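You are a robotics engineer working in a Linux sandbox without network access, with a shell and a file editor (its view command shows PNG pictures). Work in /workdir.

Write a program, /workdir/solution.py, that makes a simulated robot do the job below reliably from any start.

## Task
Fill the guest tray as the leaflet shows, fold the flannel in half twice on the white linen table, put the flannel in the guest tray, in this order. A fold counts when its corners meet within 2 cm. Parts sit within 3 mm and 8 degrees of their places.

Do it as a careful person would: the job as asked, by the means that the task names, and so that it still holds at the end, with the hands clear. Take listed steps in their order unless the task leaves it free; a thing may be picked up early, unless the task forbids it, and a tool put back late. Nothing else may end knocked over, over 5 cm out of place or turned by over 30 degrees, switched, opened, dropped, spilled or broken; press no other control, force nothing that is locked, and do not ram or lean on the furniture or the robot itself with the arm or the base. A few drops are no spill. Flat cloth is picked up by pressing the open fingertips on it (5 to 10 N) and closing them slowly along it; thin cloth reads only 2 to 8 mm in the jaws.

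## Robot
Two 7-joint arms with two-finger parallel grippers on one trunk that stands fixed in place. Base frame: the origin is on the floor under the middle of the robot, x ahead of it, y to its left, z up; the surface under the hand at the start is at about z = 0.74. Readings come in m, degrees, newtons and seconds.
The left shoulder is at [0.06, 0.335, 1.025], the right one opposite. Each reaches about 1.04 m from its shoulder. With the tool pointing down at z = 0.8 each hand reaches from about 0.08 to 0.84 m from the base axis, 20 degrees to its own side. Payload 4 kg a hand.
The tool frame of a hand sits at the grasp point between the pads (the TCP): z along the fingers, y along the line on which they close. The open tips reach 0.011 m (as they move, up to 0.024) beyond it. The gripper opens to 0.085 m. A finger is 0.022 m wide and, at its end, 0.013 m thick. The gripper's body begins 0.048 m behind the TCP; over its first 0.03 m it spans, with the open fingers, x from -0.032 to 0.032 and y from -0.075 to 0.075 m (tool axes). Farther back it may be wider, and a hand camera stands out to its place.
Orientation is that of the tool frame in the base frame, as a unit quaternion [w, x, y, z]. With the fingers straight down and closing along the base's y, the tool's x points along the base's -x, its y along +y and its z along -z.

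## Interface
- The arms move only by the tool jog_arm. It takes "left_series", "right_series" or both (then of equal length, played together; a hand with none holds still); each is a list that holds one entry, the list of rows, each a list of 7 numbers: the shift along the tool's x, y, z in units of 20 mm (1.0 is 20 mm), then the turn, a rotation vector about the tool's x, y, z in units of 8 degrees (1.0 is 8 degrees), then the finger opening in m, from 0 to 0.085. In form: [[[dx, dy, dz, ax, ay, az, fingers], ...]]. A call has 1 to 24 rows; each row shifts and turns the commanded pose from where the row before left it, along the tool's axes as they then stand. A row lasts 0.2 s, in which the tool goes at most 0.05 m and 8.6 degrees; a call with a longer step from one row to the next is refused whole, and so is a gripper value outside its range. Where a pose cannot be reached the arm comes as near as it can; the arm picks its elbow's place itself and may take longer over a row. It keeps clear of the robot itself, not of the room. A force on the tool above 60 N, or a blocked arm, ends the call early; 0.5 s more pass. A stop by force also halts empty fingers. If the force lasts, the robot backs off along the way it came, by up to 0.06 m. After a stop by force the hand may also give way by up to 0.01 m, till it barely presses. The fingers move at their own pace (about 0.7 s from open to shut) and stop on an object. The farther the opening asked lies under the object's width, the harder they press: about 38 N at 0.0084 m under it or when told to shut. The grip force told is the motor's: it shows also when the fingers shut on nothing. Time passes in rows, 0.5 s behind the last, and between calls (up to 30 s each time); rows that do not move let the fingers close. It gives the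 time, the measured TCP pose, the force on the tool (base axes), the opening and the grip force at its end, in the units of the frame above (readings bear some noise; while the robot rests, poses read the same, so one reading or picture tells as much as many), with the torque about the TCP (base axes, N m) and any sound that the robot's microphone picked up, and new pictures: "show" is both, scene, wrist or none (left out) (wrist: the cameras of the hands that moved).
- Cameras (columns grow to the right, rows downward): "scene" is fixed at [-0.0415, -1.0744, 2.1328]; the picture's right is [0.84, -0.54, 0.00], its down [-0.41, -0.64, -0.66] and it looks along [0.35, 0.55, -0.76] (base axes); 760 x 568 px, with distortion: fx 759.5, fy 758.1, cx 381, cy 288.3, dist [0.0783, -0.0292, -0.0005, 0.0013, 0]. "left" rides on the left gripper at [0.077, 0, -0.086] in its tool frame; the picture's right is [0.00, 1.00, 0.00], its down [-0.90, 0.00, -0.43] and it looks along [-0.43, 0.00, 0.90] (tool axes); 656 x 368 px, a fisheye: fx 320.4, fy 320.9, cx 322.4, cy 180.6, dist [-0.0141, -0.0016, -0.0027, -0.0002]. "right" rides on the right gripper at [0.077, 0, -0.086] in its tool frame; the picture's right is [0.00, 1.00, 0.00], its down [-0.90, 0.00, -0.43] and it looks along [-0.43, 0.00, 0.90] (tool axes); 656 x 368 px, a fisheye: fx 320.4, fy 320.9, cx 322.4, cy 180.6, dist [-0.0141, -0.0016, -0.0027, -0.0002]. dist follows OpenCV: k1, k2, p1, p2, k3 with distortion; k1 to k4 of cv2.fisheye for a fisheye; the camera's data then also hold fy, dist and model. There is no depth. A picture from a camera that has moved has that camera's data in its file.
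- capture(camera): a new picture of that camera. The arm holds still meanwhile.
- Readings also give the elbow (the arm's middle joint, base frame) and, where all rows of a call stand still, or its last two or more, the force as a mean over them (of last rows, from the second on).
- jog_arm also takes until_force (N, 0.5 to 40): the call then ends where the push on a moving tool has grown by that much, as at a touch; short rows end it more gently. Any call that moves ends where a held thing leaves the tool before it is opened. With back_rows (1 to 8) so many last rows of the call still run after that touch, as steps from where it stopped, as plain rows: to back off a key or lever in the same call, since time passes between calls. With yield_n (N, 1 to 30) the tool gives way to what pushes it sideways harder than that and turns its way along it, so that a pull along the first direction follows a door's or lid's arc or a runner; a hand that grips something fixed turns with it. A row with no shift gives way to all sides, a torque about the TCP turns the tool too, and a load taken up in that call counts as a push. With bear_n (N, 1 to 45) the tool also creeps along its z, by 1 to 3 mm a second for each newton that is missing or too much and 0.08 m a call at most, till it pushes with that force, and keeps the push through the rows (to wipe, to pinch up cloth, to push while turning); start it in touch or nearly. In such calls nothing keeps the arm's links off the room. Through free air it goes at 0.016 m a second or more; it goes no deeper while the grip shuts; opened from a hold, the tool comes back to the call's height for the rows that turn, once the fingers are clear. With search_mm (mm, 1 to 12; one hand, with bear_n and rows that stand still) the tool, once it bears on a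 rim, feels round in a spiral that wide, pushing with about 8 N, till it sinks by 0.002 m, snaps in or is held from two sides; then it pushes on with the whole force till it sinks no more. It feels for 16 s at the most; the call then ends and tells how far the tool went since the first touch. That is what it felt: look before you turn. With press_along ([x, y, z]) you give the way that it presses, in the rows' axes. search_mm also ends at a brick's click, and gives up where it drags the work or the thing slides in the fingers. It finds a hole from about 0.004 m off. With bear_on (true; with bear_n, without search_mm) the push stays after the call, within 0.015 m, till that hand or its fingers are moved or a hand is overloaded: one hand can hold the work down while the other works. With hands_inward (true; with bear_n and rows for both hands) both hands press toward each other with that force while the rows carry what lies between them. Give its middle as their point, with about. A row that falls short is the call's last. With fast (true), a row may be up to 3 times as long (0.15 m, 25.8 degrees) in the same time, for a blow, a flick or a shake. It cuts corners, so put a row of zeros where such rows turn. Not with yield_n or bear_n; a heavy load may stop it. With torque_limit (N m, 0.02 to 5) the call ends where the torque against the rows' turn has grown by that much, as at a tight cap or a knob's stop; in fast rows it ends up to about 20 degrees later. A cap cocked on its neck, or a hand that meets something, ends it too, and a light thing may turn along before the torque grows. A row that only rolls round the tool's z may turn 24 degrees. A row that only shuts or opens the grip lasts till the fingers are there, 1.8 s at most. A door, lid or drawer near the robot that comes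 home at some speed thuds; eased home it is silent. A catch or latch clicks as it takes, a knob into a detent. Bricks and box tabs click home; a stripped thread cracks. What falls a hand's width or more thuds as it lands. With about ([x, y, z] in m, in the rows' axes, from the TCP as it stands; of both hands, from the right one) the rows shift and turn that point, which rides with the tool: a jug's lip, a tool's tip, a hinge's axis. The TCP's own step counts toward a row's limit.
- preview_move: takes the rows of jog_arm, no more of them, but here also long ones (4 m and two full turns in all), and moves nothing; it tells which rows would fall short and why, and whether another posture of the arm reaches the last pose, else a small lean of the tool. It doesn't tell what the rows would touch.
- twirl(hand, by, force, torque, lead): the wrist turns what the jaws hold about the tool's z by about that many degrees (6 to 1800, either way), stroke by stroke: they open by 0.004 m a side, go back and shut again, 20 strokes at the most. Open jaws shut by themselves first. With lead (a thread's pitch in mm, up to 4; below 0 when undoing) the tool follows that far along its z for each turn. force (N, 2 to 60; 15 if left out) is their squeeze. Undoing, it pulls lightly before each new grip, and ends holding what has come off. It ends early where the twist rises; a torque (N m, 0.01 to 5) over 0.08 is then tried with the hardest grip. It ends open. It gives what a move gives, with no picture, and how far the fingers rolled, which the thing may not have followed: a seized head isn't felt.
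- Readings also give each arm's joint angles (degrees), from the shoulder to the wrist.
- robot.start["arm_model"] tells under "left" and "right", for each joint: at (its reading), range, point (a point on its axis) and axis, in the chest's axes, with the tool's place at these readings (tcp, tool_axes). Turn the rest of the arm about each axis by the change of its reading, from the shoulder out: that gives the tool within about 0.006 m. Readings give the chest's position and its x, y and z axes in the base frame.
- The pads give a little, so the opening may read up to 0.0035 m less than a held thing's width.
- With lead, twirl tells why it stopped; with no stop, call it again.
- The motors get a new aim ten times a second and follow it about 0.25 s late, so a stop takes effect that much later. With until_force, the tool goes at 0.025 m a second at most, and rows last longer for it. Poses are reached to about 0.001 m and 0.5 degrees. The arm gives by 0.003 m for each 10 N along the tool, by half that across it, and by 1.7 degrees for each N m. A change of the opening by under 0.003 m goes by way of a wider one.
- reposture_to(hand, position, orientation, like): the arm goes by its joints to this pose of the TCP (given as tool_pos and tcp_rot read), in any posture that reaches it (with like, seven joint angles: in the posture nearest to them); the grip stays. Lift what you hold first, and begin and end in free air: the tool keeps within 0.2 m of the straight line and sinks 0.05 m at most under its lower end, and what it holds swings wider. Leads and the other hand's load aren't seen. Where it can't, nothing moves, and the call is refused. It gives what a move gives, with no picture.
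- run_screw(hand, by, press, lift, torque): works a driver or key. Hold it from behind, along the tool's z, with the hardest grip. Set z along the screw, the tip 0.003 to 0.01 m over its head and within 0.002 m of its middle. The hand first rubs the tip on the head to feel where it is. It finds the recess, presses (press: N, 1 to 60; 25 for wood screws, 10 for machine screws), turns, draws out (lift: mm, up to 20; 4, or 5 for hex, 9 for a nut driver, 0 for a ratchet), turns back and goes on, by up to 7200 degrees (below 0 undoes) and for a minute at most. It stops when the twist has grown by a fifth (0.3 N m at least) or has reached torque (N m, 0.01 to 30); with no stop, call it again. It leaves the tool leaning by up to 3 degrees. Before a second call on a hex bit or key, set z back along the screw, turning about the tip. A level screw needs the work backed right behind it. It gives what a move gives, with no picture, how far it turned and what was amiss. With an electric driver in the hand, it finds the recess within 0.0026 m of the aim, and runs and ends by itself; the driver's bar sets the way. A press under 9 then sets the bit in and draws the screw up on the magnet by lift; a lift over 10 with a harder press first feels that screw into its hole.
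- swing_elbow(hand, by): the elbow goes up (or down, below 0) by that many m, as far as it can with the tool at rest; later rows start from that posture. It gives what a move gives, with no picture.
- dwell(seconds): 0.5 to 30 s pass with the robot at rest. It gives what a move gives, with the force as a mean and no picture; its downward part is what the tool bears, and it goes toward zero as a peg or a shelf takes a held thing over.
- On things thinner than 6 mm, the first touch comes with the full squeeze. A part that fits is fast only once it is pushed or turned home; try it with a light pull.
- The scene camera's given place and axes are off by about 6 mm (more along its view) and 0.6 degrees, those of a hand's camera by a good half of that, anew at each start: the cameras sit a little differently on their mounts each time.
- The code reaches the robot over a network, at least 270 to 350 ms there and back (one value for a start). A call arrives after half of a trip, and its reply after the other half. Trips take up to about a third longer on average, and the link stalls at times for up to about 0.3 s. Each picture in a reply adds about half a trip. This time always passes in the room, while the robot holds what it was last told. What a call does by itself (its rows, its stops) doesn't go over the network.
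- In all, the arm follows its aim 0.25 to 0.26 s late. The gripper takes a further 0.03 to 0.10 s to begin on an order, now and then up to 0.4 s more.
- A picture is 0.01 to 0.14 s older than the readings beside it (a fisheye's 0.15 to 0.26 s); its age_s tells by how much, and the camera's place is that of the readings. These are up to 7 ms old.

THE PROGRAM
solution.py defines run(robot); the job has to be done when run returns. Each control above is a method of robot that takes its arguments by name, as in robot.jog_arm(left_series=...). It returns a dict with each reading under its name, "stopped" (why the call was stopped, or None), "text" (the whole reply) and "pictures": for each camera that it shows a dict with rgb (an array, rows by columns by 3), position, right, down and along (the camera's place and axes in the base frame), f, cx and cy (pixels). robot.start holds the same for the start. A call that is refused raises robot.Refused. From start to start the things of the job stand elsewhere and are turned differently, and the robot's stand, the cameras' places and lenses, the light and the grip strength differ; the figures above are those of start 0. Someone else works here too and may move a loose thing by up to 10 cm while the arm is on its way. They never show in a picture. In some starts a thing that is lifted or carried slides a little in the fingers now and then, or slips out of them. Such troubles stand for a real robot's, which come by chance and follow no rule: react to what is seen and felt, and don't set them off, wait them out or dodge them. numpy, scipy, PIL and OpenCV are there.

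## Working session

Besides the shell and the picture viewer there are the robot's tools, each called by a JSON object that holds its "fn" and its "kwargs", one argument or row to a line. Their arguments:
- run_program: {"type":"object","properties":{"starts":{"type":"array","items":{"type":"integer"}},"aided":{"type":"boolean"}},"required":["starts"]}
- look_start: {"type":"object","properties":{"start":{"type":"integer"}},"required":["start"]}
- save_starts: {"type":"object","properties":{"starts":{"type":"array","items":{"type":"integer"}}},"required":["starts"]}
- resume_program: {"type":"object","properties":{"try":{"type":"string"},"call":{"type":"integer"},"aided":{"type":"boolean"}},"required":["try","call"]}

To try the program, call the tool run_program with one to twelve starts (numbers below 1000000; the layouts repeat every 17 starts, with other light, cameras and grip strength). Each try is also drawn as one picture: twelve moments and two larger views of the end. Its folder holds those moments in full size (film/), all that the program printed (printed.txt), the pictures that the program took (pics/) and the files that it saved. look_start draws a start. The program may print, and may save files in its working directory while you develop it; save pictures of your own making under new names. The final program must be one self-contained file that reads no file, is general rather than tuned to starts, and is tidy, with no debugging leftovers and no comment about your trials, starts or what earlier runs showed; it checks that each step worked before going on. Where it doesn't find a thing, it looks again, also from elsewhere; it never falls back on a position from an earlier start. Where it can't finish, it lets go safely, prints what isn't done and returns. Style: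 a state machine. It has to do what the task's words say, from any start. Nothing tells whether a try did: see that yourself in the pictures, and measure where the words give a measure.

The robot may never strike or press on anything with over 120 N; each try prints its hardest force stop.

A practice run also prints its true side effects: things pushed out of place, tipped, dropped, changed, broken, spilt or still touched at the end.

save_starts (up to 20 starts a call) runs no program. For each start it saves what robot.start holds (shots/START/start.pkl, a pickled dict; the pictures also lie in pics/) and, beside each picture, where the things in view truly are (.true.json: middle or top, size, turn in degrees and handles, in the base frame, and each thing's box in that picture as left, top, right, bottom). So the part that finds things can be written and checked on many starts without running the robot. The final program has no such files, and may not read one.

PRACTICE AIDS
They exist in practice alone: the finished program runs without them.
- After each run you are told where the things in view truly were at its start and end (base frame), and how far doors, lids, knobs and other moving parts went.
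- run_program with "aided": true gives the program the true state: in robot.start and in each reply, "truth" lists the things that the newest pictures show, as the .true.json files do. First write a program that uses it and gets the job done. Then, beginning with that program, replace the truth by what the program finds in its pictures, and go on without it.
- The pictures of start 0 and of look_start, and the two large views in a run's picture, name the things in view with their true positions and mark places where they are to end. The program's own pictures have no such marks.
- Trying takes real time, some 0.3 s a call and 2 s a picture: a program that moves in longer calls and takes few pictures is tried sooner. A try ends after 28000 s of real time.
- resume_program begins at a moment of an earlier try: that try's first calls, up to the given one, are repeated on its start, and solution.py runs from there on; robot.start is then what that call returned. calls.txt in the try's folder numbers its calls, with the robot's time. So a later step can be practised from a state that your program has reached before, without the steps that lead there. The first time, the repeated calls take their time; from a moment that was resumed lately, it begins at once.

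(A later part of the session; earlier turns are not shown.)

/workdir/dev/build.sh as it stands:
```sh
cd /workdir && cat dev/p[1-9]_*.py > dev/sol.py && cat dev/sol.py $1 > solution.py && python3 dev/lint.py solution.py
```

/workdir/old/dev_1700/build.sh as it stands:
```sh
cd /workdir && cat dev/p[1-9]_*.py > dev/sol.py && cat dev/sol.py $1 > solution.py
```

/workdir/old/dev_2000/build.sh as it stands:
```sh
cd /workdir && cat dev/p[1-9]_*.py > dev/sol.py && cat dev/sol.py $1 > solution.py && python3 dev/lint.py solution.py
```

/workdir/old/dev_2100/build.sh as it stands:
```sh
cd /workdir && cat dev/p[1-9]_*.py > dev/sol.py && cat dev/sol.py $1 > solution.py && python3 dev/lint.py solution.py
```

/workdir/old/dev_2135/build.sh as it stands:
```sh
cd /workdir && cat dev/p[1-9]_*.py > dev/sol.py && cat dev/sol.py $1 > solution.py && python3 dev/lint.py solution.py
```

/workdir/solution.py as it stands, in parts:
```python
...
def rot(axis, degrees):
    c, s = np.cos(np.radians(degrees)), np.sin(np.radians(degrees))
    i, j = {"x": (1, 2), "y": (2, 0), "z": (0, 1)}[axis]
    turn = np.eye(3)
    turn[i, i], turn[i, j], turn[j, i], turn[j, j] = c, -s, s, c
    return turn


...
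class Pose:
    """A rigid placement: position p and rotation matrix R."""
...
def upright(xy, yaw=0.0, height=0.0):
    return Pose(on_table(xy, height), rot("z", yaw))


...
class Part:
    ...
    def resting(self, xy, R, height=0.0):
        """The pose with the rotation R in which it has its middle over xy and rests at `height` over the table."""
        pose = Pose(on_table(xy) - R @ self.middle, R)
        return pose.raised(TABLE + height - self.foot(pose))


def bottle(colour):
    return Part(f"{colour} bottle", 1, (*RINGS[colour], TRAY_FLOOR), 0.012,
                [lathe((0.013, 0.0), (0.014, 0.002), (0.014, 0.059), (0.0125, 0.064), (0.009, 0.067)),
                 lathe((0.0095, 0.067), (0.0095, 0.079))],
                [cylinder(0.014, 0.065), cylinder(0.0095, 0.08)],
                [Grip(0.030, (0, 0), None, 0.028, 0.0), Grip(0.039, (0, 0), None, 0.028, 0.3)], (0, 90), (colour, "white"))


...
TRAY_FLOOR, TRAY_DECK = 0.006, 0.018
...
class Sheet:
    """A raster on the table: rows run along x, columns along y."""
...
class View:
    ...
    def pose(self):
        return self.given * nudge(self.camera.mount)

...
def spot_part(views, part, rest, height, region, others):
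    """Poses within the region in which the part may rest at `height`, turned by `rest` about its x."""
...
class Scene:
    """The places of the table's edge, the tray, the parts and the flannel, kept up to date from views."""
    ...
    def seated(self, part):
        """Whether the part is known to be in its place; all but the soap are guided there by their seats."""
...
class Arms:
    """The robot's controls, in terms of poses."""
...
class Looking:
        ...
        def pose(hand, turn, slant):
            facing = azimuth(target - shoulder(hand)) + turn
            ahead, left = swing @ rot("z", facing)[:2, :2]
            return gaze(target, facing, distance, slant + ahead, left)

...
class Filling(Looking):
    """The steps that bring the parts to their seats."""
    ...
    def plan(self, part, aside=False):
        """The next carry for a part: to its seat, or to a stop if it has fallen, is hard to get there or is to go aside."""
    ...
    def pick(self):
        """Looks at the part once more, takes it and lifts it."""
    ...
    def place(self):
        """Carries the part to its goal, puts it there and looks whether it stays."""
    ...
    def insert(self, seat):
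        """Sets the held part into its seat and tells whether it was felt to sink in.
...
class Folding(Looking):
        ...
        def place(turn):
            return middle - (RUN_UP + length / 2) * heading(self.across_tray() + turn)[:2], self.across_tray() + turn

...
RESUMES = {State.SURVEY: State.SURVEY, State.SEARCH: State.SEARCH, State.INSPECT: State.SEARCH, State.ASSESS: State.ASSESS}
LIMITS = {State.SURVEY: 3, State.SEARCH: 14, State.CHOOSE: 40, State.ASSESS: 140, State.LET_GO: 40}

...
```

```bash
cd /workdir; cat dev/p6_scene.py; cat dev/p2_plan.py | sed -n 1,110p
```

```text
# ---------------------------------------------------------------------------
# What is known of the table
# ---------------------------------------------------------------------------

class Setback(Exception):
    """A step did not turn out as it should."""


class Scene:
    """The places of the table's edge, the tray, the parts and the flannel, kept up to date from views."""

    def __init__(self):
        self.edge = None
        self.tray = None
        self.flannel = None
        self.filled = False
        self.parts = {part.name: part for part in leaflet_parts()}

    def seats(self, part):
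        """The poses in which a part is in its place; the lid and the soap go by what holds them."""
        seat = self.tray * Pose(part.seat, rot("z", 90))
        holder = self.holder(part)
        if holder:
            seat = seat.shifted((holder.pose.p - self.tray(holder.seat)) * [1, 1, 0] * (0.5 if part.drop else 1))
        return [seat, seat * Pose(R=rot("z", 180))] if part.oblong else [seat]

    def holder(self, part):
        return next((other for other in self.parts.values()
                     if other.seat[:2] == part.seat[:2] and other.seat[2] < part.seat[2] and self.seated(other)), None)

    def seated(self, part):
        """Whether the part is known to be in its place; all but the soap are guided there by their seats."""
        def fits(seat):
            miss = part.pose(part.middle) - seat(part.middle)
            return (np.linalg.norm(miss[:2]) < play and abs(miss[2]) < 0.004
                    and (part.pose.angle_to(seat) if part.oblong else part.pose.lean) < 7)

        play = 0.005 if not part.drop else 0.0035 if self.filled else 0.0025
        return part.pose is not None and any(map(fits, self.seats(part)))

    def waiting(self):
        """The parts that are not in their places."""
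        return [part for part in self.parts.values() if not self.seated(part)]

    def next_part(self):
        """The part to take next: one that has fallen over, else the leaflet's next; of the bottles, the one that goes farthest."""
        def rank(part):
            return (part.pose.lean < 7, part.step, not self.over_tray(part.pose.p),
                    -np.linalg.norm(self.tray(part.seat) - shoulder("right")))

        return min(self.waiting(), key=rank, default=None)

    def neighbours(self, part):
        """The parts that may be in the hand's way to a part, the nearest first."""
        distances = {other: np.linalg.norm(other.pose(other.middle) - part.pose(part.middle))
                     for other in self.parts.values() if other is not part and not self.covered(other)}
        return [other for other in sorted(distances, key=distances.get) if distances[other] < 0.08]

    def covered(self, part):
        """Whether another part lies on this one."""
        offsets = [other.pose(other.middle) - part.pose(part.middle) for other in self.parts.values() if other.pose]
        return any(np.linalg.norm(offset[:2]) < 0.025 and offset[2] > 0.005 for offset in offsets)

    def stops(self, part):
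        """Free points at which a part can be set down for a while: in the compartment, and the nearest on the table."""
        taken = [other.pose(other.middle)[:2] for other in self.parts.values() if other.pose and other is not part]
        taken += [] if self.flannel is None else list(self.flannel)
        spots = [on_table((self.edge + x, y)) for x, y in product((0.16, 0.24, 0.32), np.arange(-0.56, 0.0, 0.07))]
        spots = sorted((spot for spot in spots if not self.over_tray(spot, 0.06)),
                       key=lambda spot: np.linalg.norm(spot - part.pose.p))
        return [spot for spot in [self.tray(COMPARTMENT)] + spots
                if all(np.linalg.norm(spot[:2] - xy) > 0.085 for xy in taken)][:5]

    def over_tray(self, point, margin=0.0):
        return bool(np.all(np.abs(self.tray.inverse()(point)[:2]) < TRAY_HALF + margin))

    def in_compartment(self, places):
        """Whether all the places lie within the walls of the flannel's compartment."""
        local = self.tray.inverse()([on_table(xy) for xy in places]) - COMPARTMENT
        return bool(np.all(np.abs(local[:, :2]) < WALL))

    def clouds(self):
        """The bodies of the parts whose places are known."""
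        return [part.pose(cloud) for part in self.parts.values() if part.pose for cloud in part.bodies]

    def before(self, views, part, pose):
        """The bodies of the other parts that may hide a part at `pose` in the views."""
        def nearer(other):
            return any(np.linalg.norm(other.pose(other.middle) - view.pose.p) < np.linalg.norm(pose(part.middle) - view.pose.p)
                       for view in views)

        return [other.pose(cloud) for other in self.parts.values() if other.pose and other is not part and nearer(other)
                for cloud in other.bodies]

    def clutter(self, moving=None):
        clutter = Clutter(self.edge)
        for offset, prism in TRAY_PRISMS:
            clutter.add(self.tray * Pose(offset), [prism], 0.002 if prism.wall else 0.008)
        for part in self.parts.values():
            if part.pose and part is not moving:
                clutter.add(part.pose, part.prisms, 0.008 if moving and part is self.holder(moving) else 0.0)
        return clutter

    def move_tray(self, pose):
        """Notes a new pose of the tray; what is in it has gone along."""
        for part in self.parts.values():
            if self.tray and part.pose and self.over_tray(part.pose.p):
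                part.pose = pose * self.tray.inverse() * part.pose
        self.tray = pose

    def find_tray(self, views):
        guess = spot_tray(views)
        if guess is None:
            raise Setback("the tray is not in sight")
        self.move_tray(fit(views, TRAY_EDGES, guess, TURNING, (14, 8, 4)).pose)

    def check_tray(self, views, others=()):
        """Fits the tray anew; the others are what may hide it besides the parts."""
        match = fit(views, TRAY_EDGES, self.tray, TURNING, (8, 4, 2.5, 2), self.clouds() + list(others))
        if match.share < 0.55 and match.count > 30:
            raise Setback("the tray is not where it was")
        if match.count > 120:
            self.move_tray(match.pose)

    def check_part(self, views, part):
        """Fits a part anew near its known place and tells whether it is there."""
        match = confirm(views, part, part.pose, self.before(views, part, part.pose))
        part.pose = match.pose if match else part.pose
        return match is not None

    def region(self):
        """The corners of the part of the table that things may get to."""
        return np.array([(self.edge, WORKSPACE[0][1]), (self.edge + 0.66, self.tray.p[1] + 0.4)])

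    def find_standing(self, views, part):
        """Looks for a part that stands on the table, and notes its pose if there is no doubt about it."""
        part.pose = None
        spots = spot_part(views, part, 0, 0.0, self.region(), self.clouds() + [self.tray(TRAY_BODY)])
        matches = [confirm(views, part, spot, self.before(views, part, spot)) for spot in spots if not self.over_tray(spot.p)]
        best = max(filter(None, matches), key=lambda match: match.share, default=None)
        part.pose = best.pose if best and best.share > 0.6 else None

    def sightings(self, views, part, region):
        """The poses, of any kind, in which the part shows in the region: the likeliest first, and one for each place."""
        part.pose, options = None, []
        tray = self.tray(TRAY_BODY)[:, :2]
        on_tray = np.array([np.maximum(region[0], tray.min(0)), np.minimum(region[1], tray.max(0))])
        supports = {0.0: region}
        if np.all(on_tray[1] > on_tray[0]):
            supports.update(dict.fromkeys((TRAY_FLOOR, TRAY_DECK, part.seat[2]), on_tray))
        for rest, height in product(part.rests, supports):
            others = (self.clouds() if part.white else []) + ([] if height else [self.tray(TRAY_BODY)])
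            for spot in spot_part(views, part, rest, height, supports[height], others):
                for play, bonus in ((0.0, 0.08), (RISING, 0.04), (TIPPING, 0.0)):
                    match = confirm(views, part, spot, self.before(views, part, spot), play)
                    if match and match.share > 0.55:
                        options.append((match.share + bonus + 0.08 * (match.pose.lean < 45), match.pose))
        poses = []
        for _, pose in sorted(options, key=first_of, reverse=True):
            if all(np.linalg.norm(pose(part.middle) - other(part.middle)) > 0.05 for other in poses):
                poses.append(pose)
        return poses

    def find_flannel(self, views, height=LAYER):
        """Notes the flannel's outline on the table and tells whether it is seen."""
        region = ((self.edge + 0.01, WORKSPACE[0][1]), (self.edge + 0.5, WORKSPACE[1][1]))
        outline = flannel_outline(views, region, self.clouds() + [self.tray(TRAY_BODY)], height)
        self.flannel = self.flannel if outline is None else outline
        return outline is not None


# ---------------------------------------------------------------------------
# The arms and the hands
# ---------------------------------------------------------------------------

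UPPER_ARM, FOREARM, WRIST_TO_TCP = 0.421, 0.314, 0.3095
CAMERA = np.array([0.077, 0.0, -0.086])
CAMERA_AXIS = unit(np.array([-0.43, 0.0, 0.903]))
WIDE = 0.085
PAD_HALF, FINGER = 0.011, 0.013       # a fingertip's half width and its thickness


def shoulder(hand):
    return np.array([0.06, 0.335 * SIDE[hand], 1.025])


def posture(hand, tool):
    """The joint angles with the elbow up, and the wrist's distance from the shoulder."""
    mirror = np.diag([1.0, -SIDE[hand], 1.0])
    wrist = mirror @ (tool.p - WRIST_TO_TCP * tool.R[:, 2] - shoulder(hand))
    span = np.linalg.norm(wrist)
    bend = np.arccos(np.clip((span ** 2 - UPPER_ARM ** 2 - FOREARM ** 2) / (2 * UPPER_ARM * FOREARM), -1, 1))
    lift = np.arccos(wrist[2] / span) - np.arctan2(FOREARM * np.sin(bend), UPPER_ARM + FOREARM * np.cos(bend))
    q1, q2, q4 = azimuth(wrist), np.degrees(lift), np.degrees(bend)
    rest = (rot("z", q1) @ rot("y", q2 + q4)).T @ mirror @ tool.R @ mirror @ rot("z", 180)
    q5 = wrap(-azimuth(rest[:, 2]), 180)
    rest = rot("z", q5) @ rest
    q6 = np.degrees(np.arctan2(rest[0, 2], rest[2, 2]))
    q7 = -azimuth((rot("y", -q6) @ rest)[:, 0])
    return np.array([q1, q2, 0.0, q4, q5, q6, q7]), span


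def strain(hand, tool):
    """How awkward a tool pose is for the arm: near 0 when easy, infinite when out of reach."""
    q, span = posture(hand, tool)
    roll = abs(q[6]) if abs(q[5]) > 30 else abs(wrap(q[4] + q[6]))
    if not 0.28 < span < 0.725 or abs(q[5]) > 110 or roll > 150 or abs(q[0]) > 85:
        return np.inf
    excess = np.array([(span - 0.70) / 0.02, (0.34 - span) / 0.06, (abs(q[5]) - 95) / 15,
                       (15 - abs(q[5])) / 25, (roll - 100) / 40, (abs(q[4]) - 50) / 50])
    return float(np.sum(np.maximum(excess, 0) ** 2) + 0.1 * (roll / 100) ** 2)


def cramp(hand, tool):
    """A further price for poses in which the arm is drawn in or its wrist is nearly straight."""
    q, span = posture(hand, tool)
    return max(0.0, (0.45 - span) / 0.05) ** 2 + min(4.0, max(0.0, (30 - q[5]) / 20) ** 2)


def tip_reach(opening):
    """How far the fingertips reach beyond the TCP."""
    return np.sqrt(0.0575 ** 2 - (opening / 2 - 0.0055) ** 2) - 0.033


def hand_boxes(opening):
    """The hand as boxes (x, y and z ranges) in the tool's frame."""
    y, tip = opening / 2, tip_reach(opening)
    finger = [((-PAD_HALF, PAD_HALF), (y, y + 0.013), (tip - 0.04, tip)),
              ((-0.016, 0.016), (y, y + 0.029), (tip - 0.057, tip - 0.04)),
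              ((-0.014, 0.014), (0.055, 0.073), (-0.09, -0.032))]
    mirrored = [(xs, (-ys[1], -ys[0]), zs) for xs, ys, zs in finger]
    return finger + mirrored + [((-0.02, 0.02), (-0.05, 0.05), (-0.068, -0.046)),
                                ((-0.032, 0.032), (-0.04, 0.04), (-0.095, -0.068)),
                                ((-0.053, -0.028), (-0.018, 0.018), (-0.112, -0.075)),
                                ((0.058, 0.094), (-0.016, 0.016), (-0.11, -0.076)),
                                ((0.03, 0.079), (-0.048, 0.048), (-0.153, -0.133)),
                                ((-0.038, 0.038), (-0.038, 0.038), (-0.2, -0.095))]


@cache
def hand_points(opening):
    """Points all over the hand's surface."""
    points = []
    for box in hand_boxes(opening):
        spacing = 0.012 if box[2][1] > -0.06 else 0.024
        ticks = [np.linspace(low, high, int(np.ceil((high - low) / spacing - 0.1)) + 1) for low, high in box]
        points += [point for point in product(*ticks) if any(c in ends for c, ends in zip(point, box))]
    return np.array(points)


def facing_of(tool):
    """The azimuth of the hand's camera side, whatever the tilt."""
    return azimuth(tool.R[:, 1]) + 90


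def sweep(hand, start, goal, wrist_roll=None):
    """Poses from start to goal that turn the way round which the last joint allows."""
    def bearing(tool):
        return azimuth(tool.p - WRIST_TO_TCP * tool.R[:, 2] - shoulder(hand))

    first, last = (wrap(facing_of(tool) - bearing(tool)) for tool in (start, goal))
    if wrist_roll is not None and abs(first) > 110 and first * wrist_roll * SIDE[hand] > 0:
        first -= 360 * np.sign(first)
    turn = last - first + wrap(bearing(goal) - bearing(start))
    rest = Rotation.from_matrix((rot("z", turn) @ start.R).T @ goal.R).as_rotvec()
    count = int(max(abs(turn) / 30, np.linalg.norm(goal.p - start.p) / 0.12, np.linalg.norm(rest) / 0.5)) + 1
    return [Pose(start.p + s * (goal.p - start.p),
                 rot("z", s * turn) @ start.R @ Rotation.from_rotvec(s * rest).as_matrix())
            for s in np.arange(1, count + 1) / count]


# ---------------------------------------------------------------------------
# Planning a carry
# ---------------------------------------------------------------------------

TILTS = (0, 15, 25, 35, 45, 55)
CRUISE = TABLE + 0.115        # the hand and its load pass over everything at this height
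PICK_PLAY, PLACE_PLAY = 0.018, 0.007   # how much wider than the part the fingers open
BITE = 0.006                  # how far the fingertips reach beyond where they hold something low
```

View /workdir/runs/067_start1007/film.png

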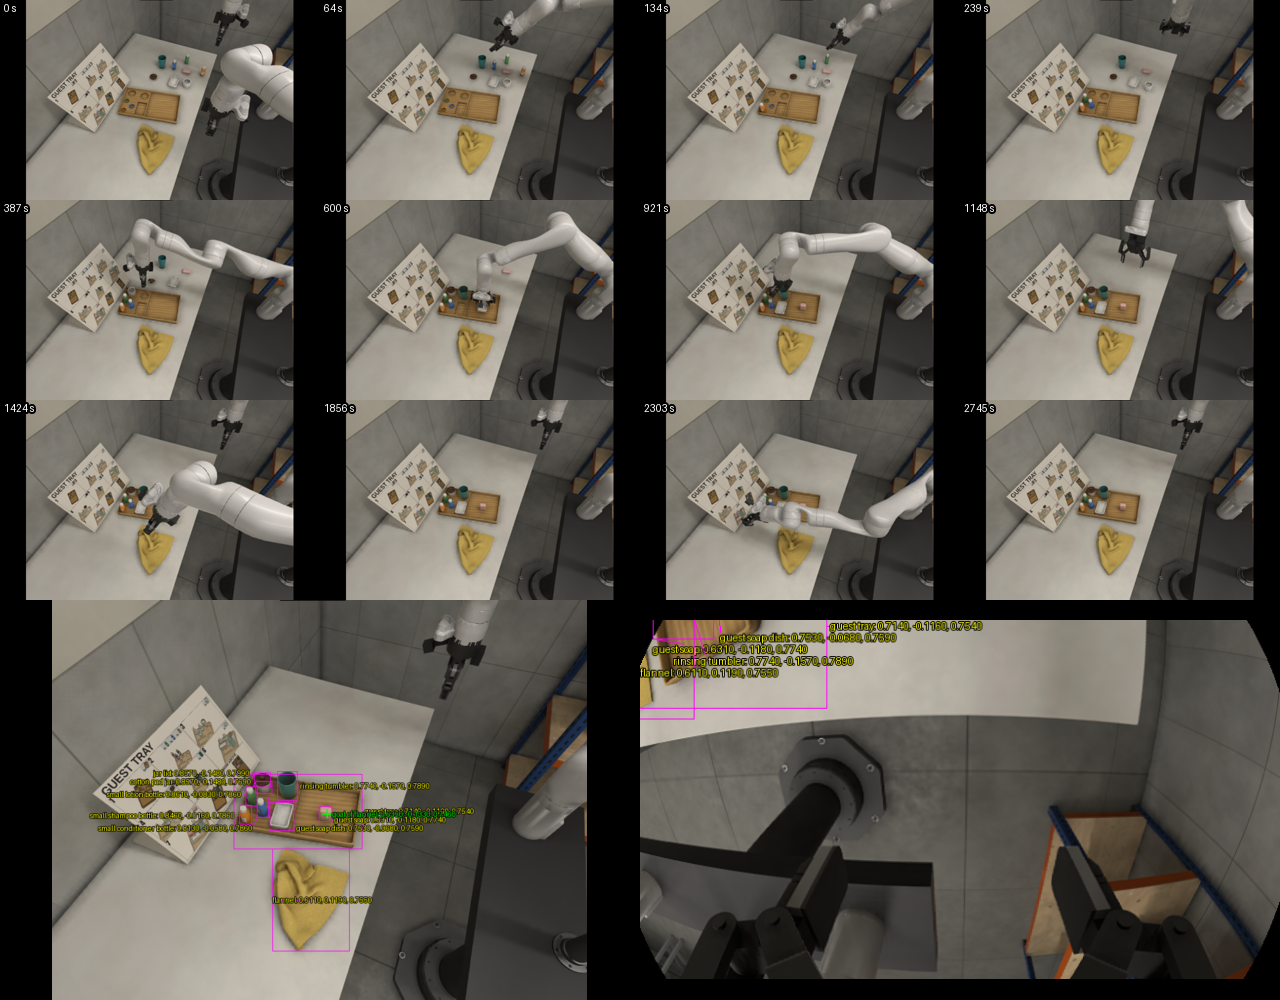

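View /workdir/runs/067_start1005/film.png

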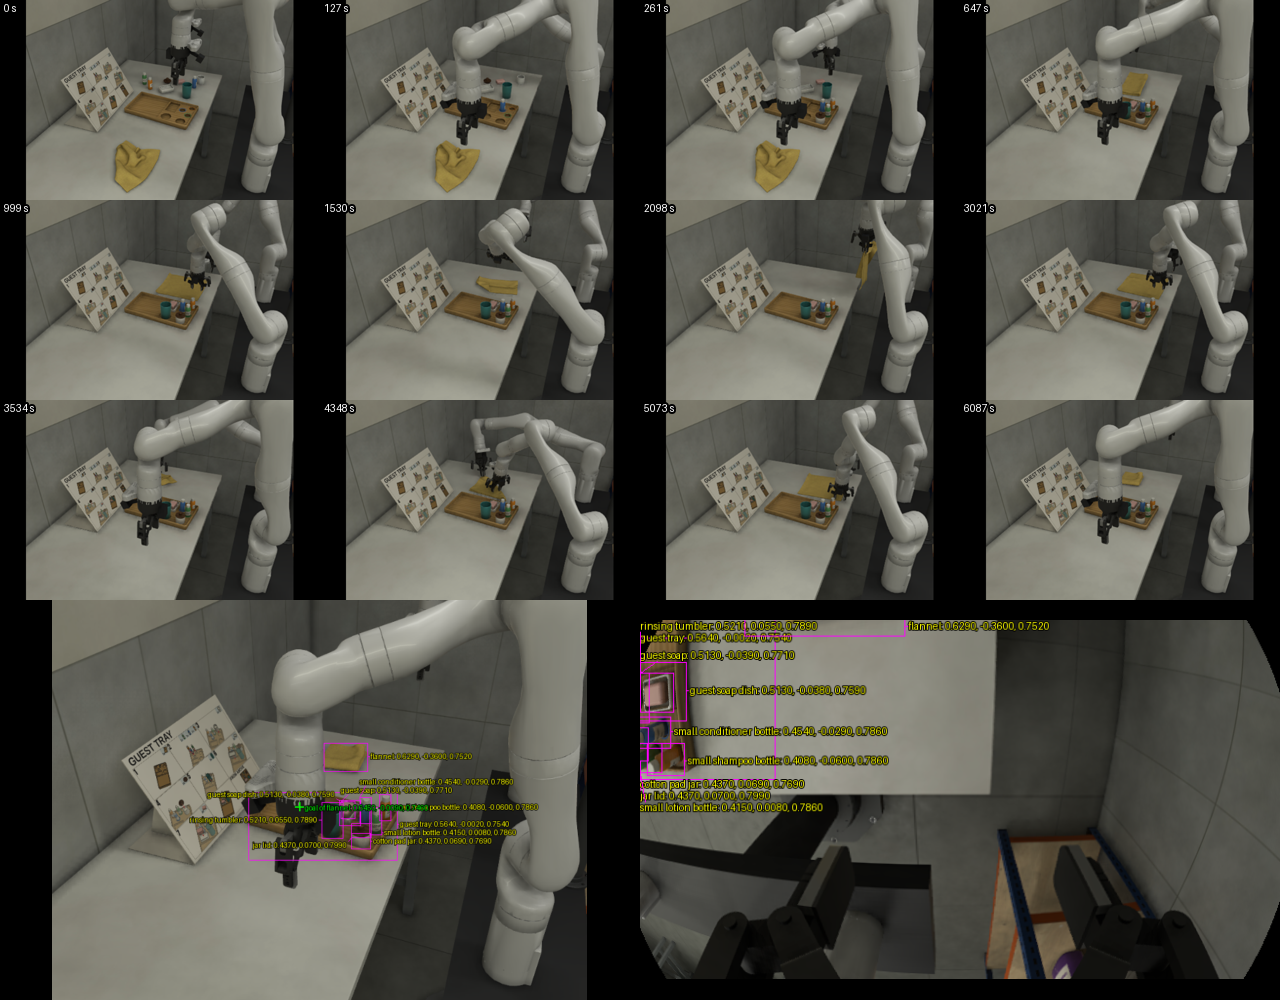

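```bash
cd /workdir; sed -n 140,260p solution.py; grep -n "def plan_turn" -A42 solution.py; grep -n "def spot_part" -A62 solution.py; grep -n "def confirm" -A28 solution.py; grep -n "def plan_carry" -A50 solution.py; tail -8 dev/x_log.py
```

```text
    return [Edge(circle(outer, z), False, contrast), Edge(circle(inner, z), False, -contrast)]


@dataclass(eq=False)
class Part:
    name: str
    step: int                 # its number in the leaflet
    seat: tuple               # (u, v, z) of its foot in the tray's frame
    depth: float              # how far its foot sinks under the mouth of its seat
    bodies: list              # convex point clouds that make it up, from the bottom up
    prisms: list              # what the hand has to keep clear of
    grips: list
    rests: tuple              # the turns about its x in which it can come to rest
    colours: tuple            # those of its bodies
    edges: list = None        # its outline, unless it is white and shows by its rim
    oblong: bool = False
    drop: float = 0.0         # it is let go this far over its seat
    pose: Pose = field(default=None, repr=False)

    def __post_init__(self):
        self.edges = self.edges or [Edge(cloud, True, None) for cloud in self.bodies]
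        self.white = self.colours[0] == "white"
        self.cloud = np.vstack(self.bodies)
        self.middle = np.array([0.0, 0.0, self.prisms[0].top / 2])

    def edges_at(self, pose):
        """A white part that has fallen over shows by its outline and the inner side of its rim."""
        return [Edge(self.bodies[0], True, BRIGHTER), self.edges[1]] if self.white and pose.lean > 45 else self.edges

    def foot(self, pose):
        """The z of its lowest point."""
        return pose(self.cloud)[:, 2].min()

    def resting(self, xy, R, height=0.0):
        """The pose with the rotation R in which it has its middle over xy and rests at `height` over the table."""
        pose = Pose(on_table(xy) - R @ self.middle, R)
        return pose.raised(TABLE + height - self.foot(pose))


def bottle(colour):
    return Part(f"{colour} bottle", 1, (*RINGS[colour], TRAY_FLOOR), 0.012,
                [lathe((0.013, 0.0), (0.014, 0.002), (0.014, 0.059), (0.0125, 0.064), (0.009, 0.067)),
                 lathe((0.0095, 0.067), (0.0095, 0.079))],
                [cylinder(0.014, 0.065), cylinder(0.0095, 0.08)],
                [Grip(0.030, (0, 0), None, 0.028, 0.0), Grip(0.039, (0, 0), None, 0.028, 0.3)], (0, 90), (colour, "white"))


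def leaflet_parts():
    """The parts that the leaflet shows."""
    jar = Part("jar", 2, (0.1324, -0.0607, TRAY_FLOOR), 0.012,
               [lathe((0.023, 0.0), (0.024, 0.002), (0.024, 0.0455))], [cylinder(0.024, 0.046)],
               [Grip(0.017, (0, 0), None, 0.048, 0.0), Grip(0.026, (0, 0), None, 0.048, 0.3)], (0, 90, 180), ("white",),
               edges=round_rim(0.024, 0.0208, 0.0455, BRIGHTER))
    lid = Part("lid", 3, (0.1324, -0.0607, 0.044), 0.008,
               [lathe((0.02, 0.0), (0.025, 0.007), (0.025, 0.014)), lathe((0.0085, 0.015), (0.0085, 0.029))],
               [cylinder(0.025, 0.015), cylinder(0.0085, 0.03)], [Grip(0.017, (0, 0), None, 0.017, 0.0)],
               (0, 137, 180), ("brown",))
    tumbler = Part("tumbler", 4, (0.0479, -0.0524, TRAY_FLOOR), 0.012,
                   [lathe((0.0255, 0.0), (0.0265, 0.002), (0.0283, 0.084))], [cylinder(0.0285, 0.085)],
                   [Grip(0.045, (0, 0), None, 0.056, 0.0), Grip(0.06, (0, 0), None, 0.056, 0.3)], (0, 70, 89, 180), ("teal",))
    dish = Part("dish", 5, (0.048, 0.0404, TRAY_FLOOR), 0.012,
                [np.vstack([loop(0.043, 0.028, 0.009, z) for z in (0.0, 0.025)])],
                [Prism(0.043, 0.028, 0.009, 0.026, 0.004), Prism(0.043, 0.028, 0.009, 0.014)],
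                [Grip(0.0145, (x, 0), (0, 180), 0.056, abs(x) * 30) for x in (0, -0.014, 0.014, -0.024, 0.024)]
                + [Grip(0.0165, (x, y), (0, 180), 0.004, 0.8 + abs(x) * 30)
                   for x in (0, -0.015, 0.015) for y in (-0.026, 0.026)]
                + [Grip(0.0165, (x, 0), (90, -90), 0.004, 1.2) for x in (-0.041, 0.041)], (0, 90, 180), ("white",),
                edges=[Edge(loop(0.043, 0.028, 0.009, 0.025), False, BRIGHTER),
                       Edge(loop(0.039, 0.024, 0.005, 0.025), False, -BRIGHTER)], oblong=True)
    soap = Part("soap", 6, (0.048, 0.0404, 0.02), 0.012,
                [np.vstack([loop(0.028 - inset, 0.018 - inset, 0.007 - inset, z) for inset, z in
                            ((0.0045, 0.0), (0.0015, 0.002), (0, 0.006), (0, 0.016), (0.0015, 0.02), (0.0045, 0.022))])],
                [Prism(0.028, 0.018, 0.007, 0.022)],
                [Grip(low, (x, 0), facings, width, price + extra) for low, extra in ((0.009, 0.0), (0.0135, 1.5))
                 for x, facings, width, price in ((0, (0, 180), 0.036, 0.0), (-0.012, (0, 180), 0.036, 0.5),
                                                  (0.012, (0, 180), 0.036, 0.5), (0, (90, -90), 0.056, 0.2))],
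                (0, 90), ("pink",), oblong=True, drop=0.0045)
    return [*map(bottle, RINGS), jar, lid, tumbler, dish, soap]


# The tray's frame: u runs from the flannel's compartment to the pockets, v to the left.
TRAY_HALF = np.array([0.18, 0.1])
TRAY_FLOOR, TRAY_DECK = 0.006, 0.018
WALL = 0.097                  # the v of the long walls
COMPARTMENT = np.array([-0.081, 0.0, TRAY_FLOOR])
RINGS = {"orange": (0.1502, 0.0706), "green": (0.1501, 0.002), "blue": (0.1079, 0.0362)}
TRAY_BODY = np.vstack([loop(*TRAY_HALF, 0.006, z) for z in (0.002, 0.0267)])
TRAY_EDGES = ([Edge(TRAY_BODY, True, np.array([-0.3, 1.0, 2.0]))]
              + [edge._replace(points=edge.points + [*RINGS[colour], 0])
                 for colour, contrast in (("green", (0, -3.0, 0)), ("blue", (0, -1.0, -1.5)))
                 for edge in round_rim(0.0195, 0.0161, 0.0186, np.array(contrast))])
TRAY_PRISMS = [((0, 0, 0), Prism(0.18, 0.1, 0.006, 0.028, 0.006)),
               ((0, 0, 0), Prism(0.18, 0.1, 0.006, TRAY_FLOOR)),
               ((0.093, 0, 0), Prism(0.081, 0.094, 0.0, TRAY_DECK))]
LEAFLET_FOOT = 0.46           # the leaflet stands at least this far behind the table's edge
LEAFLET_SLOPE = 0.55          # and leans back by this much for each metre of height


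# ---------------------------------------------------------------------------
# The arms and the hands
# ---------------------------------------------------------------------------

UPPER_ARM, FOREARM, WRIST_TO_TCP = 0.421, 0.314, 0.3095
CAMERA = np.array([0.077, 0.0, -0.086])
CAMERA_AXIS = unit(np.array([-0.43, 0.0, 0.903]))
WIDE = 0.085
PAD_HALF, FINGER = 0.011, 0.013       # a fingertip's half width and its thickness


def shoulder(hand):
    return np.array([0.06, 0.335 * SIDE[hand], 1.025])


def posture(hand, tool):
    """The joint angles with the elbow up, and the wrist's distance from the shoulder."""
    mirror = np.diag([1.0, -SIDE[hand], 1.0])
    wrist = mirror @ (tool.p - WRIST_TO_TCP * tool.R[:, 2] - shoulder(hand))
    span = np.linalg.norm(wrist)
    bend = np.arccos(np.clip((span ** 2 - UPPER_ARM ** 2 - FOREARM ** 2) / (2 * UPPER_ARM * FOREARM), -1, 1))
    lift = np.arccos(wrist[2] / span) - np.arctan2(FOREARM * np.sin(bend), UPPER_ARM + FOREARM * np.cos(bend))
    q1, q2, q4 = azimuth(wrist), np.degrees(lift), np.degrees(bend)
462:def plan_turn(hands, part, angle, stops, clutter):
463-    """The cheapest way to turn a fallen part upwards by `angle` and leave it at one of the points `stops`.
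464-
465-    A part that is left lying gets its top to the right, from where it is easy to set up.
466-    """
467-    source, carries = part.pose, []
468-    for hand, (pick, width), sense in product(hands, fallen_grasps(part), (-1, 1) if angle else (0,)):
469-        turn = Rotation.from_rotvec(sense * angle * heading(facing_of(pick) + 90), degrees=True).as_matrix()
470-        turned, hold = Pose(R=turn @ source.R), source.inverse() * pick
471-        if turned.lean > source.lean - angle + 15 or (turn @ pick.R)[2, 2] > -0.3:
472-            continue
473-        pick_price = grasp_prices(hand, part, source, [pick], width + PICK_PLAY, clutter)[0] + cramp(hand, pick)
474-        for stop, yaw in product(stops, range(-180, 180, 45)) if np.isfinite(pick_price) else ():
475-            goal = part.resting(stop, rot("z", yaw) @ turned.R, stop[2] - TABLE)
476-            place = goal * hold
477-            price = grasp_prices(hand, part, goal, [place], width + PLACE_PLAY, clutter)[0] + cramp(hand, place)
478-            price += abs(yaw) / 400 + 3 * abs(pick.R[2, 1]) + 3 * (goal.lean > 80) * (1 + goal.R[1, 2])
479-            carries.append(Carry(pick_price + price, hand, width, width + PICK_PLAY, pick, place, goal))
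480-    return cheapest(carries, part, source)
481-
482-
483-# ---------------------------------------------------------------------------
484-# Planning the hands' poses at the flannel
485-# ---------------------------------------------------------------------------
486-
487-# How the fingers take the flannel: their opening, how far the inner one is from the edge, how much higher
488-# it stands than the outer one, the most that the hand leans for that, and the push.
489-Pinch = namedtuple("Pinch", "opening bite step lean force")
490-HEM = Pinch(0.045, 0.032, 0.0026, 6, 8)       # one layer at its edge
491-PLEAT = Pinch(0.036, 0.05, 0.0, 0, 7)         # the top layer alone
492-END = Pinch(0.064, 0.055, 0.0064, 10, 10)     # two layers at their edge
493-BACK = Pinch(0.07, 0.045, 0.013, 20, 10)      # four layers at their crease
494-PLEATS = [PLEAT, Pinch(0.042, 0.06, 0.0, 0, 8), Pinch(0.05, 0.07, 0.0, 0, 9)]
495-
496-Stance = namedtuple("Stance", "price tool tilt")
497-
498-
499-def pose_prices(hand, tools, clutter, opening):
500-    """What each tool pose costs in strain and in nearness to things."""
501-    prices = np.array([strain(hand, tool) for tool in tools])
502-    usable = np.flatnonzero(np.isfinite(prices))
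503-    if len(usable):
504-        points = np.array([tools[i](hand_points(opening)) for i in usable])
833:def spot_part(views, part, rest, height, region, others):
834-    """Poses within the region in which the part may rest at `height`, turned by `rest` about its x."""
835-    sheet, turn = Sheet(*region, 0.002), rot("x", rest)
836-    half = np.ptp(part.bodies[0] @ turn.T, axis=0) / 2
837-    prism = Prism(*half[:2], 0.004 if rest % 180 else part.prisms[0].corner, 0.0)
838-    stencils = {yaw: sheet.stencil(prism, yaw, 0.07) for yaw in (range(-90, 90, 10) if part.oblong or rest % 180 else [0])}
839-    level = part.resting((0, 0), turn, height)(part.middle)[2] - TABLE
840-    if not part.white:
841-        kernels = {yaw: balance(d < 0, (d > 0.012) & (d < 0.025)) for yaw, d in stencils.items()}
842-    elif rest:
843-        kernels = {yaw: balance(np.abs(d + 0.004) < 0.003, np.abs(d - 0.005) < 0.003) for yaw, d in stencils.items()}
844-    else:
845-        level += half[2]
846-        kernels = {yaw: balance(np.abs(d + 0.002) < 0.002, np.abs(np.abs(d + 0.002) - 0.008) < 0.003)
847-                   for yaw, d in stencils.items()}
848-
849-    def traces(view):
850-        image = white_ridges(view, 41 if rest else 11) if part.white else view.coloured(part.colours[0])
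851-        return image * ~view.silhouette(others, 3)
852-
853-    spots = peaks(sheet, sheet.lay(views, traces, level)[0], kernels, 6 if part.white else 3)
854-    return [part.resting(spot.p, spot.R @ rot("z", flip) @ turn, height) for spot, score in spots
855-            if score > 0.1 for flip in ((0, 180) if rest % 180 else (0,))]
856-
857-
858-def white_ridges(view, width):
859-    """How clearly each pixel lies on something white that is less than `width` pixels wide."""
860-    light = view.tones[..., 0]
861-    lines = cv2.morphologyEx(light, cv2.MORPH_TOPHAT, cv2.getStructuringElement(cv2.MORPH_ELLIPSE, (width, width)))
862-    return np.clip(lines / (0.12 * light + 0.01), 0, 1) * (view.colours[1] < 0.12) * (light > 0.55)
863-
864-
865-def colour_share(views, part, pose, others):
866-    """How much of the part's place in the pictures has its colour: the least share for any body that shows."""
867-    bodies, shares = [pose(cloud) for cloud in part.bodies], []
868-    for index, colour in enumerate(part.colours):
869-        places = [view.silhouette([bodies[index]]) & view.clear & ~view.silhouette(bodies[index + 1:] + list(others))
870-                  for view in views]
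871-        good = sum(np.sum(place & view.coloured(colour)) for view, place in zip(views, places))
872-        shares += [good / np.sum(places)] if np.sum(places) > 40 else []
873-    return min(shares, default=0.0)
874-
875-
876-def confirm(views, part, pose, others=(), play=0.0):
877-    """Fits the part near `pose`, at the same height and lean unless `play` frees them; None if it isn't there."""
878-    play = play + (TURNING if part.oblong or pose.lean > 1 else SLIDING)
879-    reaches = (14, 10, 7, 4, 2.5, 2) if play[2] else (10, 6, 4, 2.5, 2)
880-    match = fit(views, part.edges_at(pose), pose, play, reaches, others, Pose(pose(part.middle)))
881-    colour = colour_share(views, part, match.pose, others)
882-    convincing = match.count >= 20 and colour > 0.12 and match.share > (0.55 if part.white else 0.6 - 0.45 * colour)
883-    return match if convincing else None
884-
885-
886-def find_table_edge(views):
887-    """The x of the table's near edge."""
888-    sheet = Sheet((0.26, -0.5), (0.52, 0.6), 0.001)
889-    places = []
890-    for view in views:
891-        light, seen = sheet.lay([view], lambda view: view.tones[..., 0], 0.0)
892-        rise = (light[4:] - light[:-4]) * cv2.erode(seen.astype(np.uint8), np.ones((9, 9), np.uint8))[2:-2]
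893-        places += list(sheet.xy[2 + np.argmax(rise, axis=0), 0, 0][rise.max(0) > 0.15])
894-    return float(np.median(places)) if len(places) > 100 else None
895-
876:def confirm(views, part, pose, others=(), play=0.0):
877-    """Fits the part near `pose`, at the same height and lean unless `play` frees them; None if it isn't there."""
878-    play = play + (TURNING if part.oblong or pose.lean > 1 else SLIDING)
879-    reaches = (14, 10, 7, 4, 2.5, 2) if play[2] else (10, 6, 4, 2.5, 2)
880-    match = fit(views, part.edges_at(pose), pose, play, reaches, others, Pose(pose(part.middle)))
881-    colour = colour_share(views, part, match.pose, others)
882-    convincing = match.count >= 20 and colour > 0.12 and match.share > (0.55 if part.white else 0.6 - 0.45 * colour)
883-    return match if convincing else None
884-
885-
886-def find_table_edge(views):
887-    """The x of the table's near edge."""
888-    sheet = Sheet((0.26, -0.5), (0.52, 0.6), 0.001)
889-    places = []
890-    for view in views:
891-        light, seen = sheet.lay([view], lambda view: view.tones[..., 0], 0.0)
892-        rise = (light[4:] - light[:-4]) * cv2.erode(seen.astype(np.uint8), np.ones((9, 9), np.uint8))[2:-2]
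893-        places += list(sheet.xy[2 + np.argmax(rise, axis=0), 0, 0][rise.max(0) > 0.15])
894-    return float(np.median(places)) if len(places) > 100 else None
895-
896-
897-# ---------------------------------------------------------------------------
898-# Seeing the flannel
899-# ---------------------------------------------------------------------------
900-
901-FLANNEL, LAYER = 0.267, 0.0033     # its width and its thickness
902-STACK = 0.022                 # how high its top layer lies when it is folded twice
903-CREASE = 0.004                # how much of its length the second crease takes up
904-SHADOW = 0.0025               # a layer's shadow makes the step to the next one look this much longer
426:def plan_carry(hands, part, source, goals, clutter, sunk=False):
427-    """The cheapest way to bring a standing part from `source`, where it may be `sunk` into its seat, to one of `goals`."""
428-    carries, grips = [], [grip for grip in part.grips if grip.low > sunk * part.depth]
429-    for hand, grip, tilt in product(hands, grips, TILTS):
430-        opening = grip.width + (PLACE_PLAY if sunk else PICK_PLAY)
431-        holds = [grasp(grip, facing, tilt) for facing in grip.facings or range(0, 360, 10)]
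432-        picks = [source * hold for hold in holds]
433-        pick_prices = grasp_prices(hand, part, source, picks, opening, clutter)
434-        for goal in goals if np.isfinite(pick_prices).any() else ():
435-            places = [goal.raised(part.drop) * hold for hold in holds]
436-            place_prices = grasp_prices(hand, part, goal, places, grip.width + PLACE_PLAY, clutter)
437-            pairs = ([(i, i) for i in range(len(holds))] if grip.facings else
438-                     product(np.argsort(pick_prices)[:4], np.argsort(place_prices)[:4]))
439-            for i, j in pairs:
440-                turn = abs(wrap(facing_of(picks[i]) - facing_of(places[j])))
441-                carries.append(Carry(grip.price + tilt / 50 + turn / 400 + pick_prices[i] + place_prices[j], hand,
442-                                     grip.width, opening, picks[i], places[j], Pose(goal.p, places[j].R @ holds[i].R.T)))
443-    return cheapest(carries, part, source)
444-
445-
446-def fallen_grasps(part):
447-    """Tool poses that close across the middle of a fallen part, level or nearly, with the widths that they hold."""
448-    pose, up = part.pose, part.pose.R[2]
449-    around = (0, 90, 180, 270) if part.oblong else azimuth(up) + np.array([0, 70, 90, 110, 180, 250, 270, 290])
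450-    for axis in [heading(angle) for angle in around] + [UP, -UP]:
451-        extent, closing = part.cloud @ axis, pose.R @ axis
452-        if abs(closing[2]) > 0.35 or np.ptp(extent) > WIDE - 0.005:
453-            continue
454-        middle = pose(part.middle + ((extent.min() + extent.max()) / 2 - part.middle @ axis) * axis)
455-        for tilt in range(-40, 71, 10):
456-            R = pointing(azimuth(closing) + 90, tilt, -np.degrees(np.arcsin(closing[2])))
457-            tool = Pose(middle - (tip_reach(np.ptp(extent)) - BITE) * R[:, 2], R)
458-            lowest = tool(hand_points(min(WIDE, np.ptp(extent) + PLACE_PLAY)))[:, 2].min()
459-            yield tool.raised(np.clip(part.foot(pose) + 0.003 - lowest, 0.0, 0.005)), np.ptp(extent)
460-
461-
462-def plan_turn(hands, part, angle, stops, clutter):
463-    """The cheapest way to turn a fallen part upwards by `angle` and leave it at one of the points `stops`.
464-
465-    A part that is left lying gets its top to the right, from where it is easy to set up.
466-    """
467-    source, carries = part.pose, []
468-    for hand, (pick, width), sense in product(hands, fallen_grasps(part), (-1, 1) if angle else (0,)):
469-        turn = Rotation.from_rotvec(sense * angle * heading(facing_of(pick) + 90), degrees=True).as_matrix()
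470-        turned, hold = Pose(R=turn @ source.R), source.inverse() * pick
471-        if turned.lean > source.lean - angle + 15 or (turn @ pick.R)[2, 2] > -0.3:
472-            continue
473-        pick_price = grasp_prices(hand, part, source, [pick], width + PICK_PLAY, clutter)[0] + cramp(hand, pick)
474-        for stop, yaw in product(stops, range(-180, 180, 45)) if np.isfinite(pick_price) else ():
475-            goal = part.resting(stop, rot("z", yaw) @ turned.R, stop[2] - TABLE)
476-            place = goal * hold
def run(robot):
    j = CUR['job'] = Job(robot); CUR['calls'] = 0
    try: globals().get('dev_run', Job.run)(j)
    except Exception as e:
        traceback.print_exc(file=LOG); LOG.flush(); print('EXC', repr(e)[:150])
    finally:
        for r in REC: r['pic']['rgb'] = cv2.imencode('.png', np.asarray(r['pic']['rgb']))[1]
        pickle.dump(dict(views=REC, cams={h: (c.mount, c.white) for h, c in j.arms.cameras.items()}, tray=ps(j.scene.tray), edge=j.scene.edge), open('rec.pkl', 'wb'))
```

```bash
cd /workdir; cat > tmp/e1.py <<'EOF'
import glob
def sub(old, new):
    hits = [f for f in sorted(glob.glob('dev/p[1-9]_*.py')) if old in open(f).read()]
    assert len(hits) == 1 and open(hits[0]).read().count(old) == 1, (old, hits)
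    s = open(hits[0]).read(); open(hits[0], 'w').write(s.replace(old, new))
sub('    rests: tuple              # the turns about its x in which it can come to rest', '    rests: list               # the rotations in which it can come to rest')
sub('def bottle(colour):', 'def tipped(*angles, about="x"):\n    return [rot(about, angle) for angle in angles]\n\n\ndef bottle(colour):')
sub('0.028, 0.3)], (0, 90), (colour, "white"))', '0.028, 0.3)],\n                tipped(0, 90), (colour, "white"))')
sub('0.048, 0.3)], (0, 90, 180), ("white",),\n               edges=', '0.048, 0.3)],\n               tipped(0, 90, 180), ("white",), edges=')
sub('(0, 137, 180), ("brown",))', 'tipped(0, 137, 180), ("brown",))')
sub('0.056, 0.3)], (0, 70, 89, 180), ("teal",))', '0.056, 0.3)],\n                   tipped(0, 70, 89, 180), ("teal",))')
sub('for x in (-0.041, 0.041)], (0, 90, 180), ("white",),', 'for x in (-0.041, 0.041)], tipped(0, 90, 180), ("white",),')
sub('(0, 90), ("pink",), oblong=True', 'tipped(0, 90) + tipped(90, about="y"), ("pink",), oblong=True')
sub('''def spot_part(views, part, rest, height, region, others):
    """Poses within the region in which the part may rest at `height`, turned by `rest` about its x."""
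    sheet, turn = Sheet(*region, 0.002), rot("x", rest)
''', '''def spot_part(views, part, turn, height, region, others):
    """Poses within the region in which the part may rest at `height`, tipped by the rotation `turn`."""
    sheet, fallen, lying = Sheet(*region, 0.002), turn[2, 2] < 0.99, abs(turn[2, 2]) < 0.99
''')
sub('0.004 if rest % 180 else', '0.004 if lying else')
sub('if part.oblong or rest % 180 else [0])}', 'if part.oblong or lying else [0])}')
sub('    elif rest:\n', '    elif fallen:\n')
sub('41 if rest else 11', '41 if fallen else 11')
sub('((0, 180) if rest % 180 else (0,))]', '((0, 180) if lying else (0,))]')
sub('spot_part(views, part, 0, 0.0,', 'spot_part(views, part, np.eye(3), 0.0,')
sub('State.ASSESS: 140', 'State.ASSESS: 200')
EOF
python3 tmp/e1.py && sh dev/build.sh && diff old/final_A.py solution.py | grep '^>' ; grep -n "spot_part(\|\.rests" solution.py
cat > tmp/t1.py <<'EOF'
import sys, time; sys.path.insert(0, '/workdir')
from solution import *
f = Filling.__new__(Filling); sc = f.scene = Scene(); sc.edge = 0.41; sc.tray = upright((0.714, -0.116), 12)
for p in sc.parts.values(): p.pose = sc.tray * Pose(p.seat, rot("z", 90))
soap = sc.parts['soap']
for yaw in (4, 94, 50):
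    soap.pose = soap.resting((0.631, -0.118), rot('z', yaw) @ rot('y', 90), TRAY_FLOOR)
    t = time.time(); c = f.plan(soap)
    print(yaw, soap.pose(soap.middle).round(3), c and (c.hand, round(c.price, 1), c.width, round(c.goal.lean), c.goal.p.round(3), round(180 - c.pick.lean), round(180 - c.place.lean)), round(time.time() - t, 1))
EOF
timeout 60 python3 tmp/t1.py
```

```text
>     rests: list               # the rotations in which it can come to rest
> def tipped(*angles, about="x"):
>     return [rot(about, angle) for angle in angles]
> 
> 
>                 [Grip(0.030, (0, 0), None, 0.028, 0.0), Grip(0.039, (0, 0), None, 0.028, 0.3)],
>                 tipped(0, 90), (colour, "white"))
>                [Grip(0.017, (0, 0), None, 0.048, 0.0), Grip(0.026, (0, 0), None, 0.048, 0.3)],
>                tipped(0, 90, 180), ("white",), edges=round_rim(0.024, 0.0208, 0.0455, BRIGHTER))
>                tipped(0, 137, 180), ("brown",))
>                    [Grip(0.045, (0, 0), None, 0.056, 0.0), Grip(0.06, (0, 0), None, 0.056, 0.3)],
>                    tipped(0, 70, 89, 180), ("teal",))
>                 + [Grip(0.0165, (x, 0), (90, -90), 0.004, 1.2) for x in (-0.041, 0.041)], tipped(0, 90, 180), ("white",),
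>                 tipped(0, 90) + tipped(90, about="y"), ("pink",), oblong=True, drop=0.0045)
> def spot_part(views, part, turn, height, region, others):
>     """Poses within the region in which the part may rest at `height`, tipped by the rotation `turn`."""
>     sheet, fallen, lying = Sheet(*region, 0.002), turn[2, 2] < 0.99, abs(turn[2, 2]) < 0.99
>     prism = Prism(*half[:2], 0.004 if lying else part.prisms[0].corner, 0.0)
>     stencils = {yaw: sheet.stencil(prism, yaw, 0.07) for yaw in (range(-90, 90, 10) if part.oblong or lying else [0])}
>     elif fallen:
>         image = white_ridges(view, 41 if fallen else 11) if part.white else view.coloured(part.colours[0])
>             if score > 0.1 for flip in ((0, 180) if lying else (0,))]
>         spots = spot_part(views, part, np.eye(3), 0.0, self.region(), self.clouds() + [self.tray(TRAY_BODY)])
> LIMITS = {State.SURVEY: 3, State.SEARCH: 14, State.CHOOSE: 40, State.ASSESS: 200, State.LET_GO: 40}
839:def spot_part(views, part, turn, height, region, others):
1171:        spots = spot_part(views, part, np.eye(3), 0.0, self.region(), self.clouds() + [self.tray(TRAY_BODY)])
1184:        for rest, height in product(part.rests, supports):
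1186:            for spot in spot_part(views, part, rest, height, supports[height], others):
4 [ 0.631 -0.118  0.774] ('right', np.float64(0.3), np.float64(0.022), 90, array([ 0.569, -0.339,  0.768]), 20, 20) 2.3
94 [ 0.631 -0.118  0.774] ('right', np.float64(1.9), np.float64(0.0359994669228984), 0, array([ 0.635, -0.133,  0.746]), 40, 50) 0.5
50 [ 0.631 -0.118  0.774] ('right', np.float64(0.4), np.float64(0.035999466922898404), 90, array([ 0.569, -0.339,  0.768]), 10, 10) 1.9
```

```bash
cd /workdir; cat > tmp/t1.py <<'EOF'
import sys, time; sys.path.insert(0, '/workdir')
from solution import *
f = Filling.__new__(Filling); sc = f.scene = Scene(); sc.edge = 0.41; sc.tray = upright((0.714, -0.116), 12)
for p in sc.parts.values(): p.pose = sc.tray * Pose(p.seat, rot("z", 90))
soap = sc.parts['soap']
for yaw in (4, 184, 274, 50, 140):
    soap.pose = soap.resting((0.631, -0.118), rot('z', yaw) @ rot('y', 90), TRAY_FLOOR); out = []
    for _ in range(5):
        c = f.plan(soap)
        if not c: out.append(None); break
        out.append((c.hand[0], round(float(c.price), 1), round(c.goal.lean))); soap.pose = c.goal
        if sc.seated(soap): out.append('seated'); break
    print(yaw, out)
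EOF
timeout 60 python3 tmp/t1.py
cp solution.py old/final_B.py
cat > dev/x_clock.py <<'EOF'


# ---- practice stop clock (not part of the final program) ----
import os
class CutOff(Exception): pass
_timed = Arms.call
def timed(self, control, **k):
    if os.path.exists('/workdir/tmp/stop_now') or STOP_AT < time.time() < STOP_AT + 600:
        raise CutOff('cut off by the practice clock in ' + str(CUR.get('state')))
    _timed(self, control, **k)
Arms.call = timed
EOF
T=$(date -d '12:45:00' +%s); echo "STOP_AT = $T" >> dev/x_clock.py
sh dev/build.sh "dev/x_log.py dev/x_clock.py"; python3 -c "import solution" && rm -f log.txt texts.txt tmp/stop_now
nohup setsid sh -c "sleep $((T - $(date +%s))); touch /workdir/tmp/stop_now; sleep 420; rm -f /workdir/tmp/stop_now" >/dev/null 2>&1 &
tail -4 solution.py
```

```text
4 [('r', 0.3, 90), ('r', 1.8, 0), ('l', 1.4, 0), 'seated']
184 [('r', 6.3, 0), ('l', 1.4, 0), 'seated']
274 [('r', 1.4, 0), ('r', 2.3, 0), 'seated']
50 [('r', 0.4, 90), ('r', 1.8, 0), ('l', 1.4, 0), 'seated']
140 [('r', 1.6, 0), ('l', 1.4, 0), 'seated']
        raise CutOff('cut off by the practice clock in ' + str(CUR.get('state')))
    _timed(self, control, **k)
Arms.call = timed
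STOP_AT = 1797943500
```

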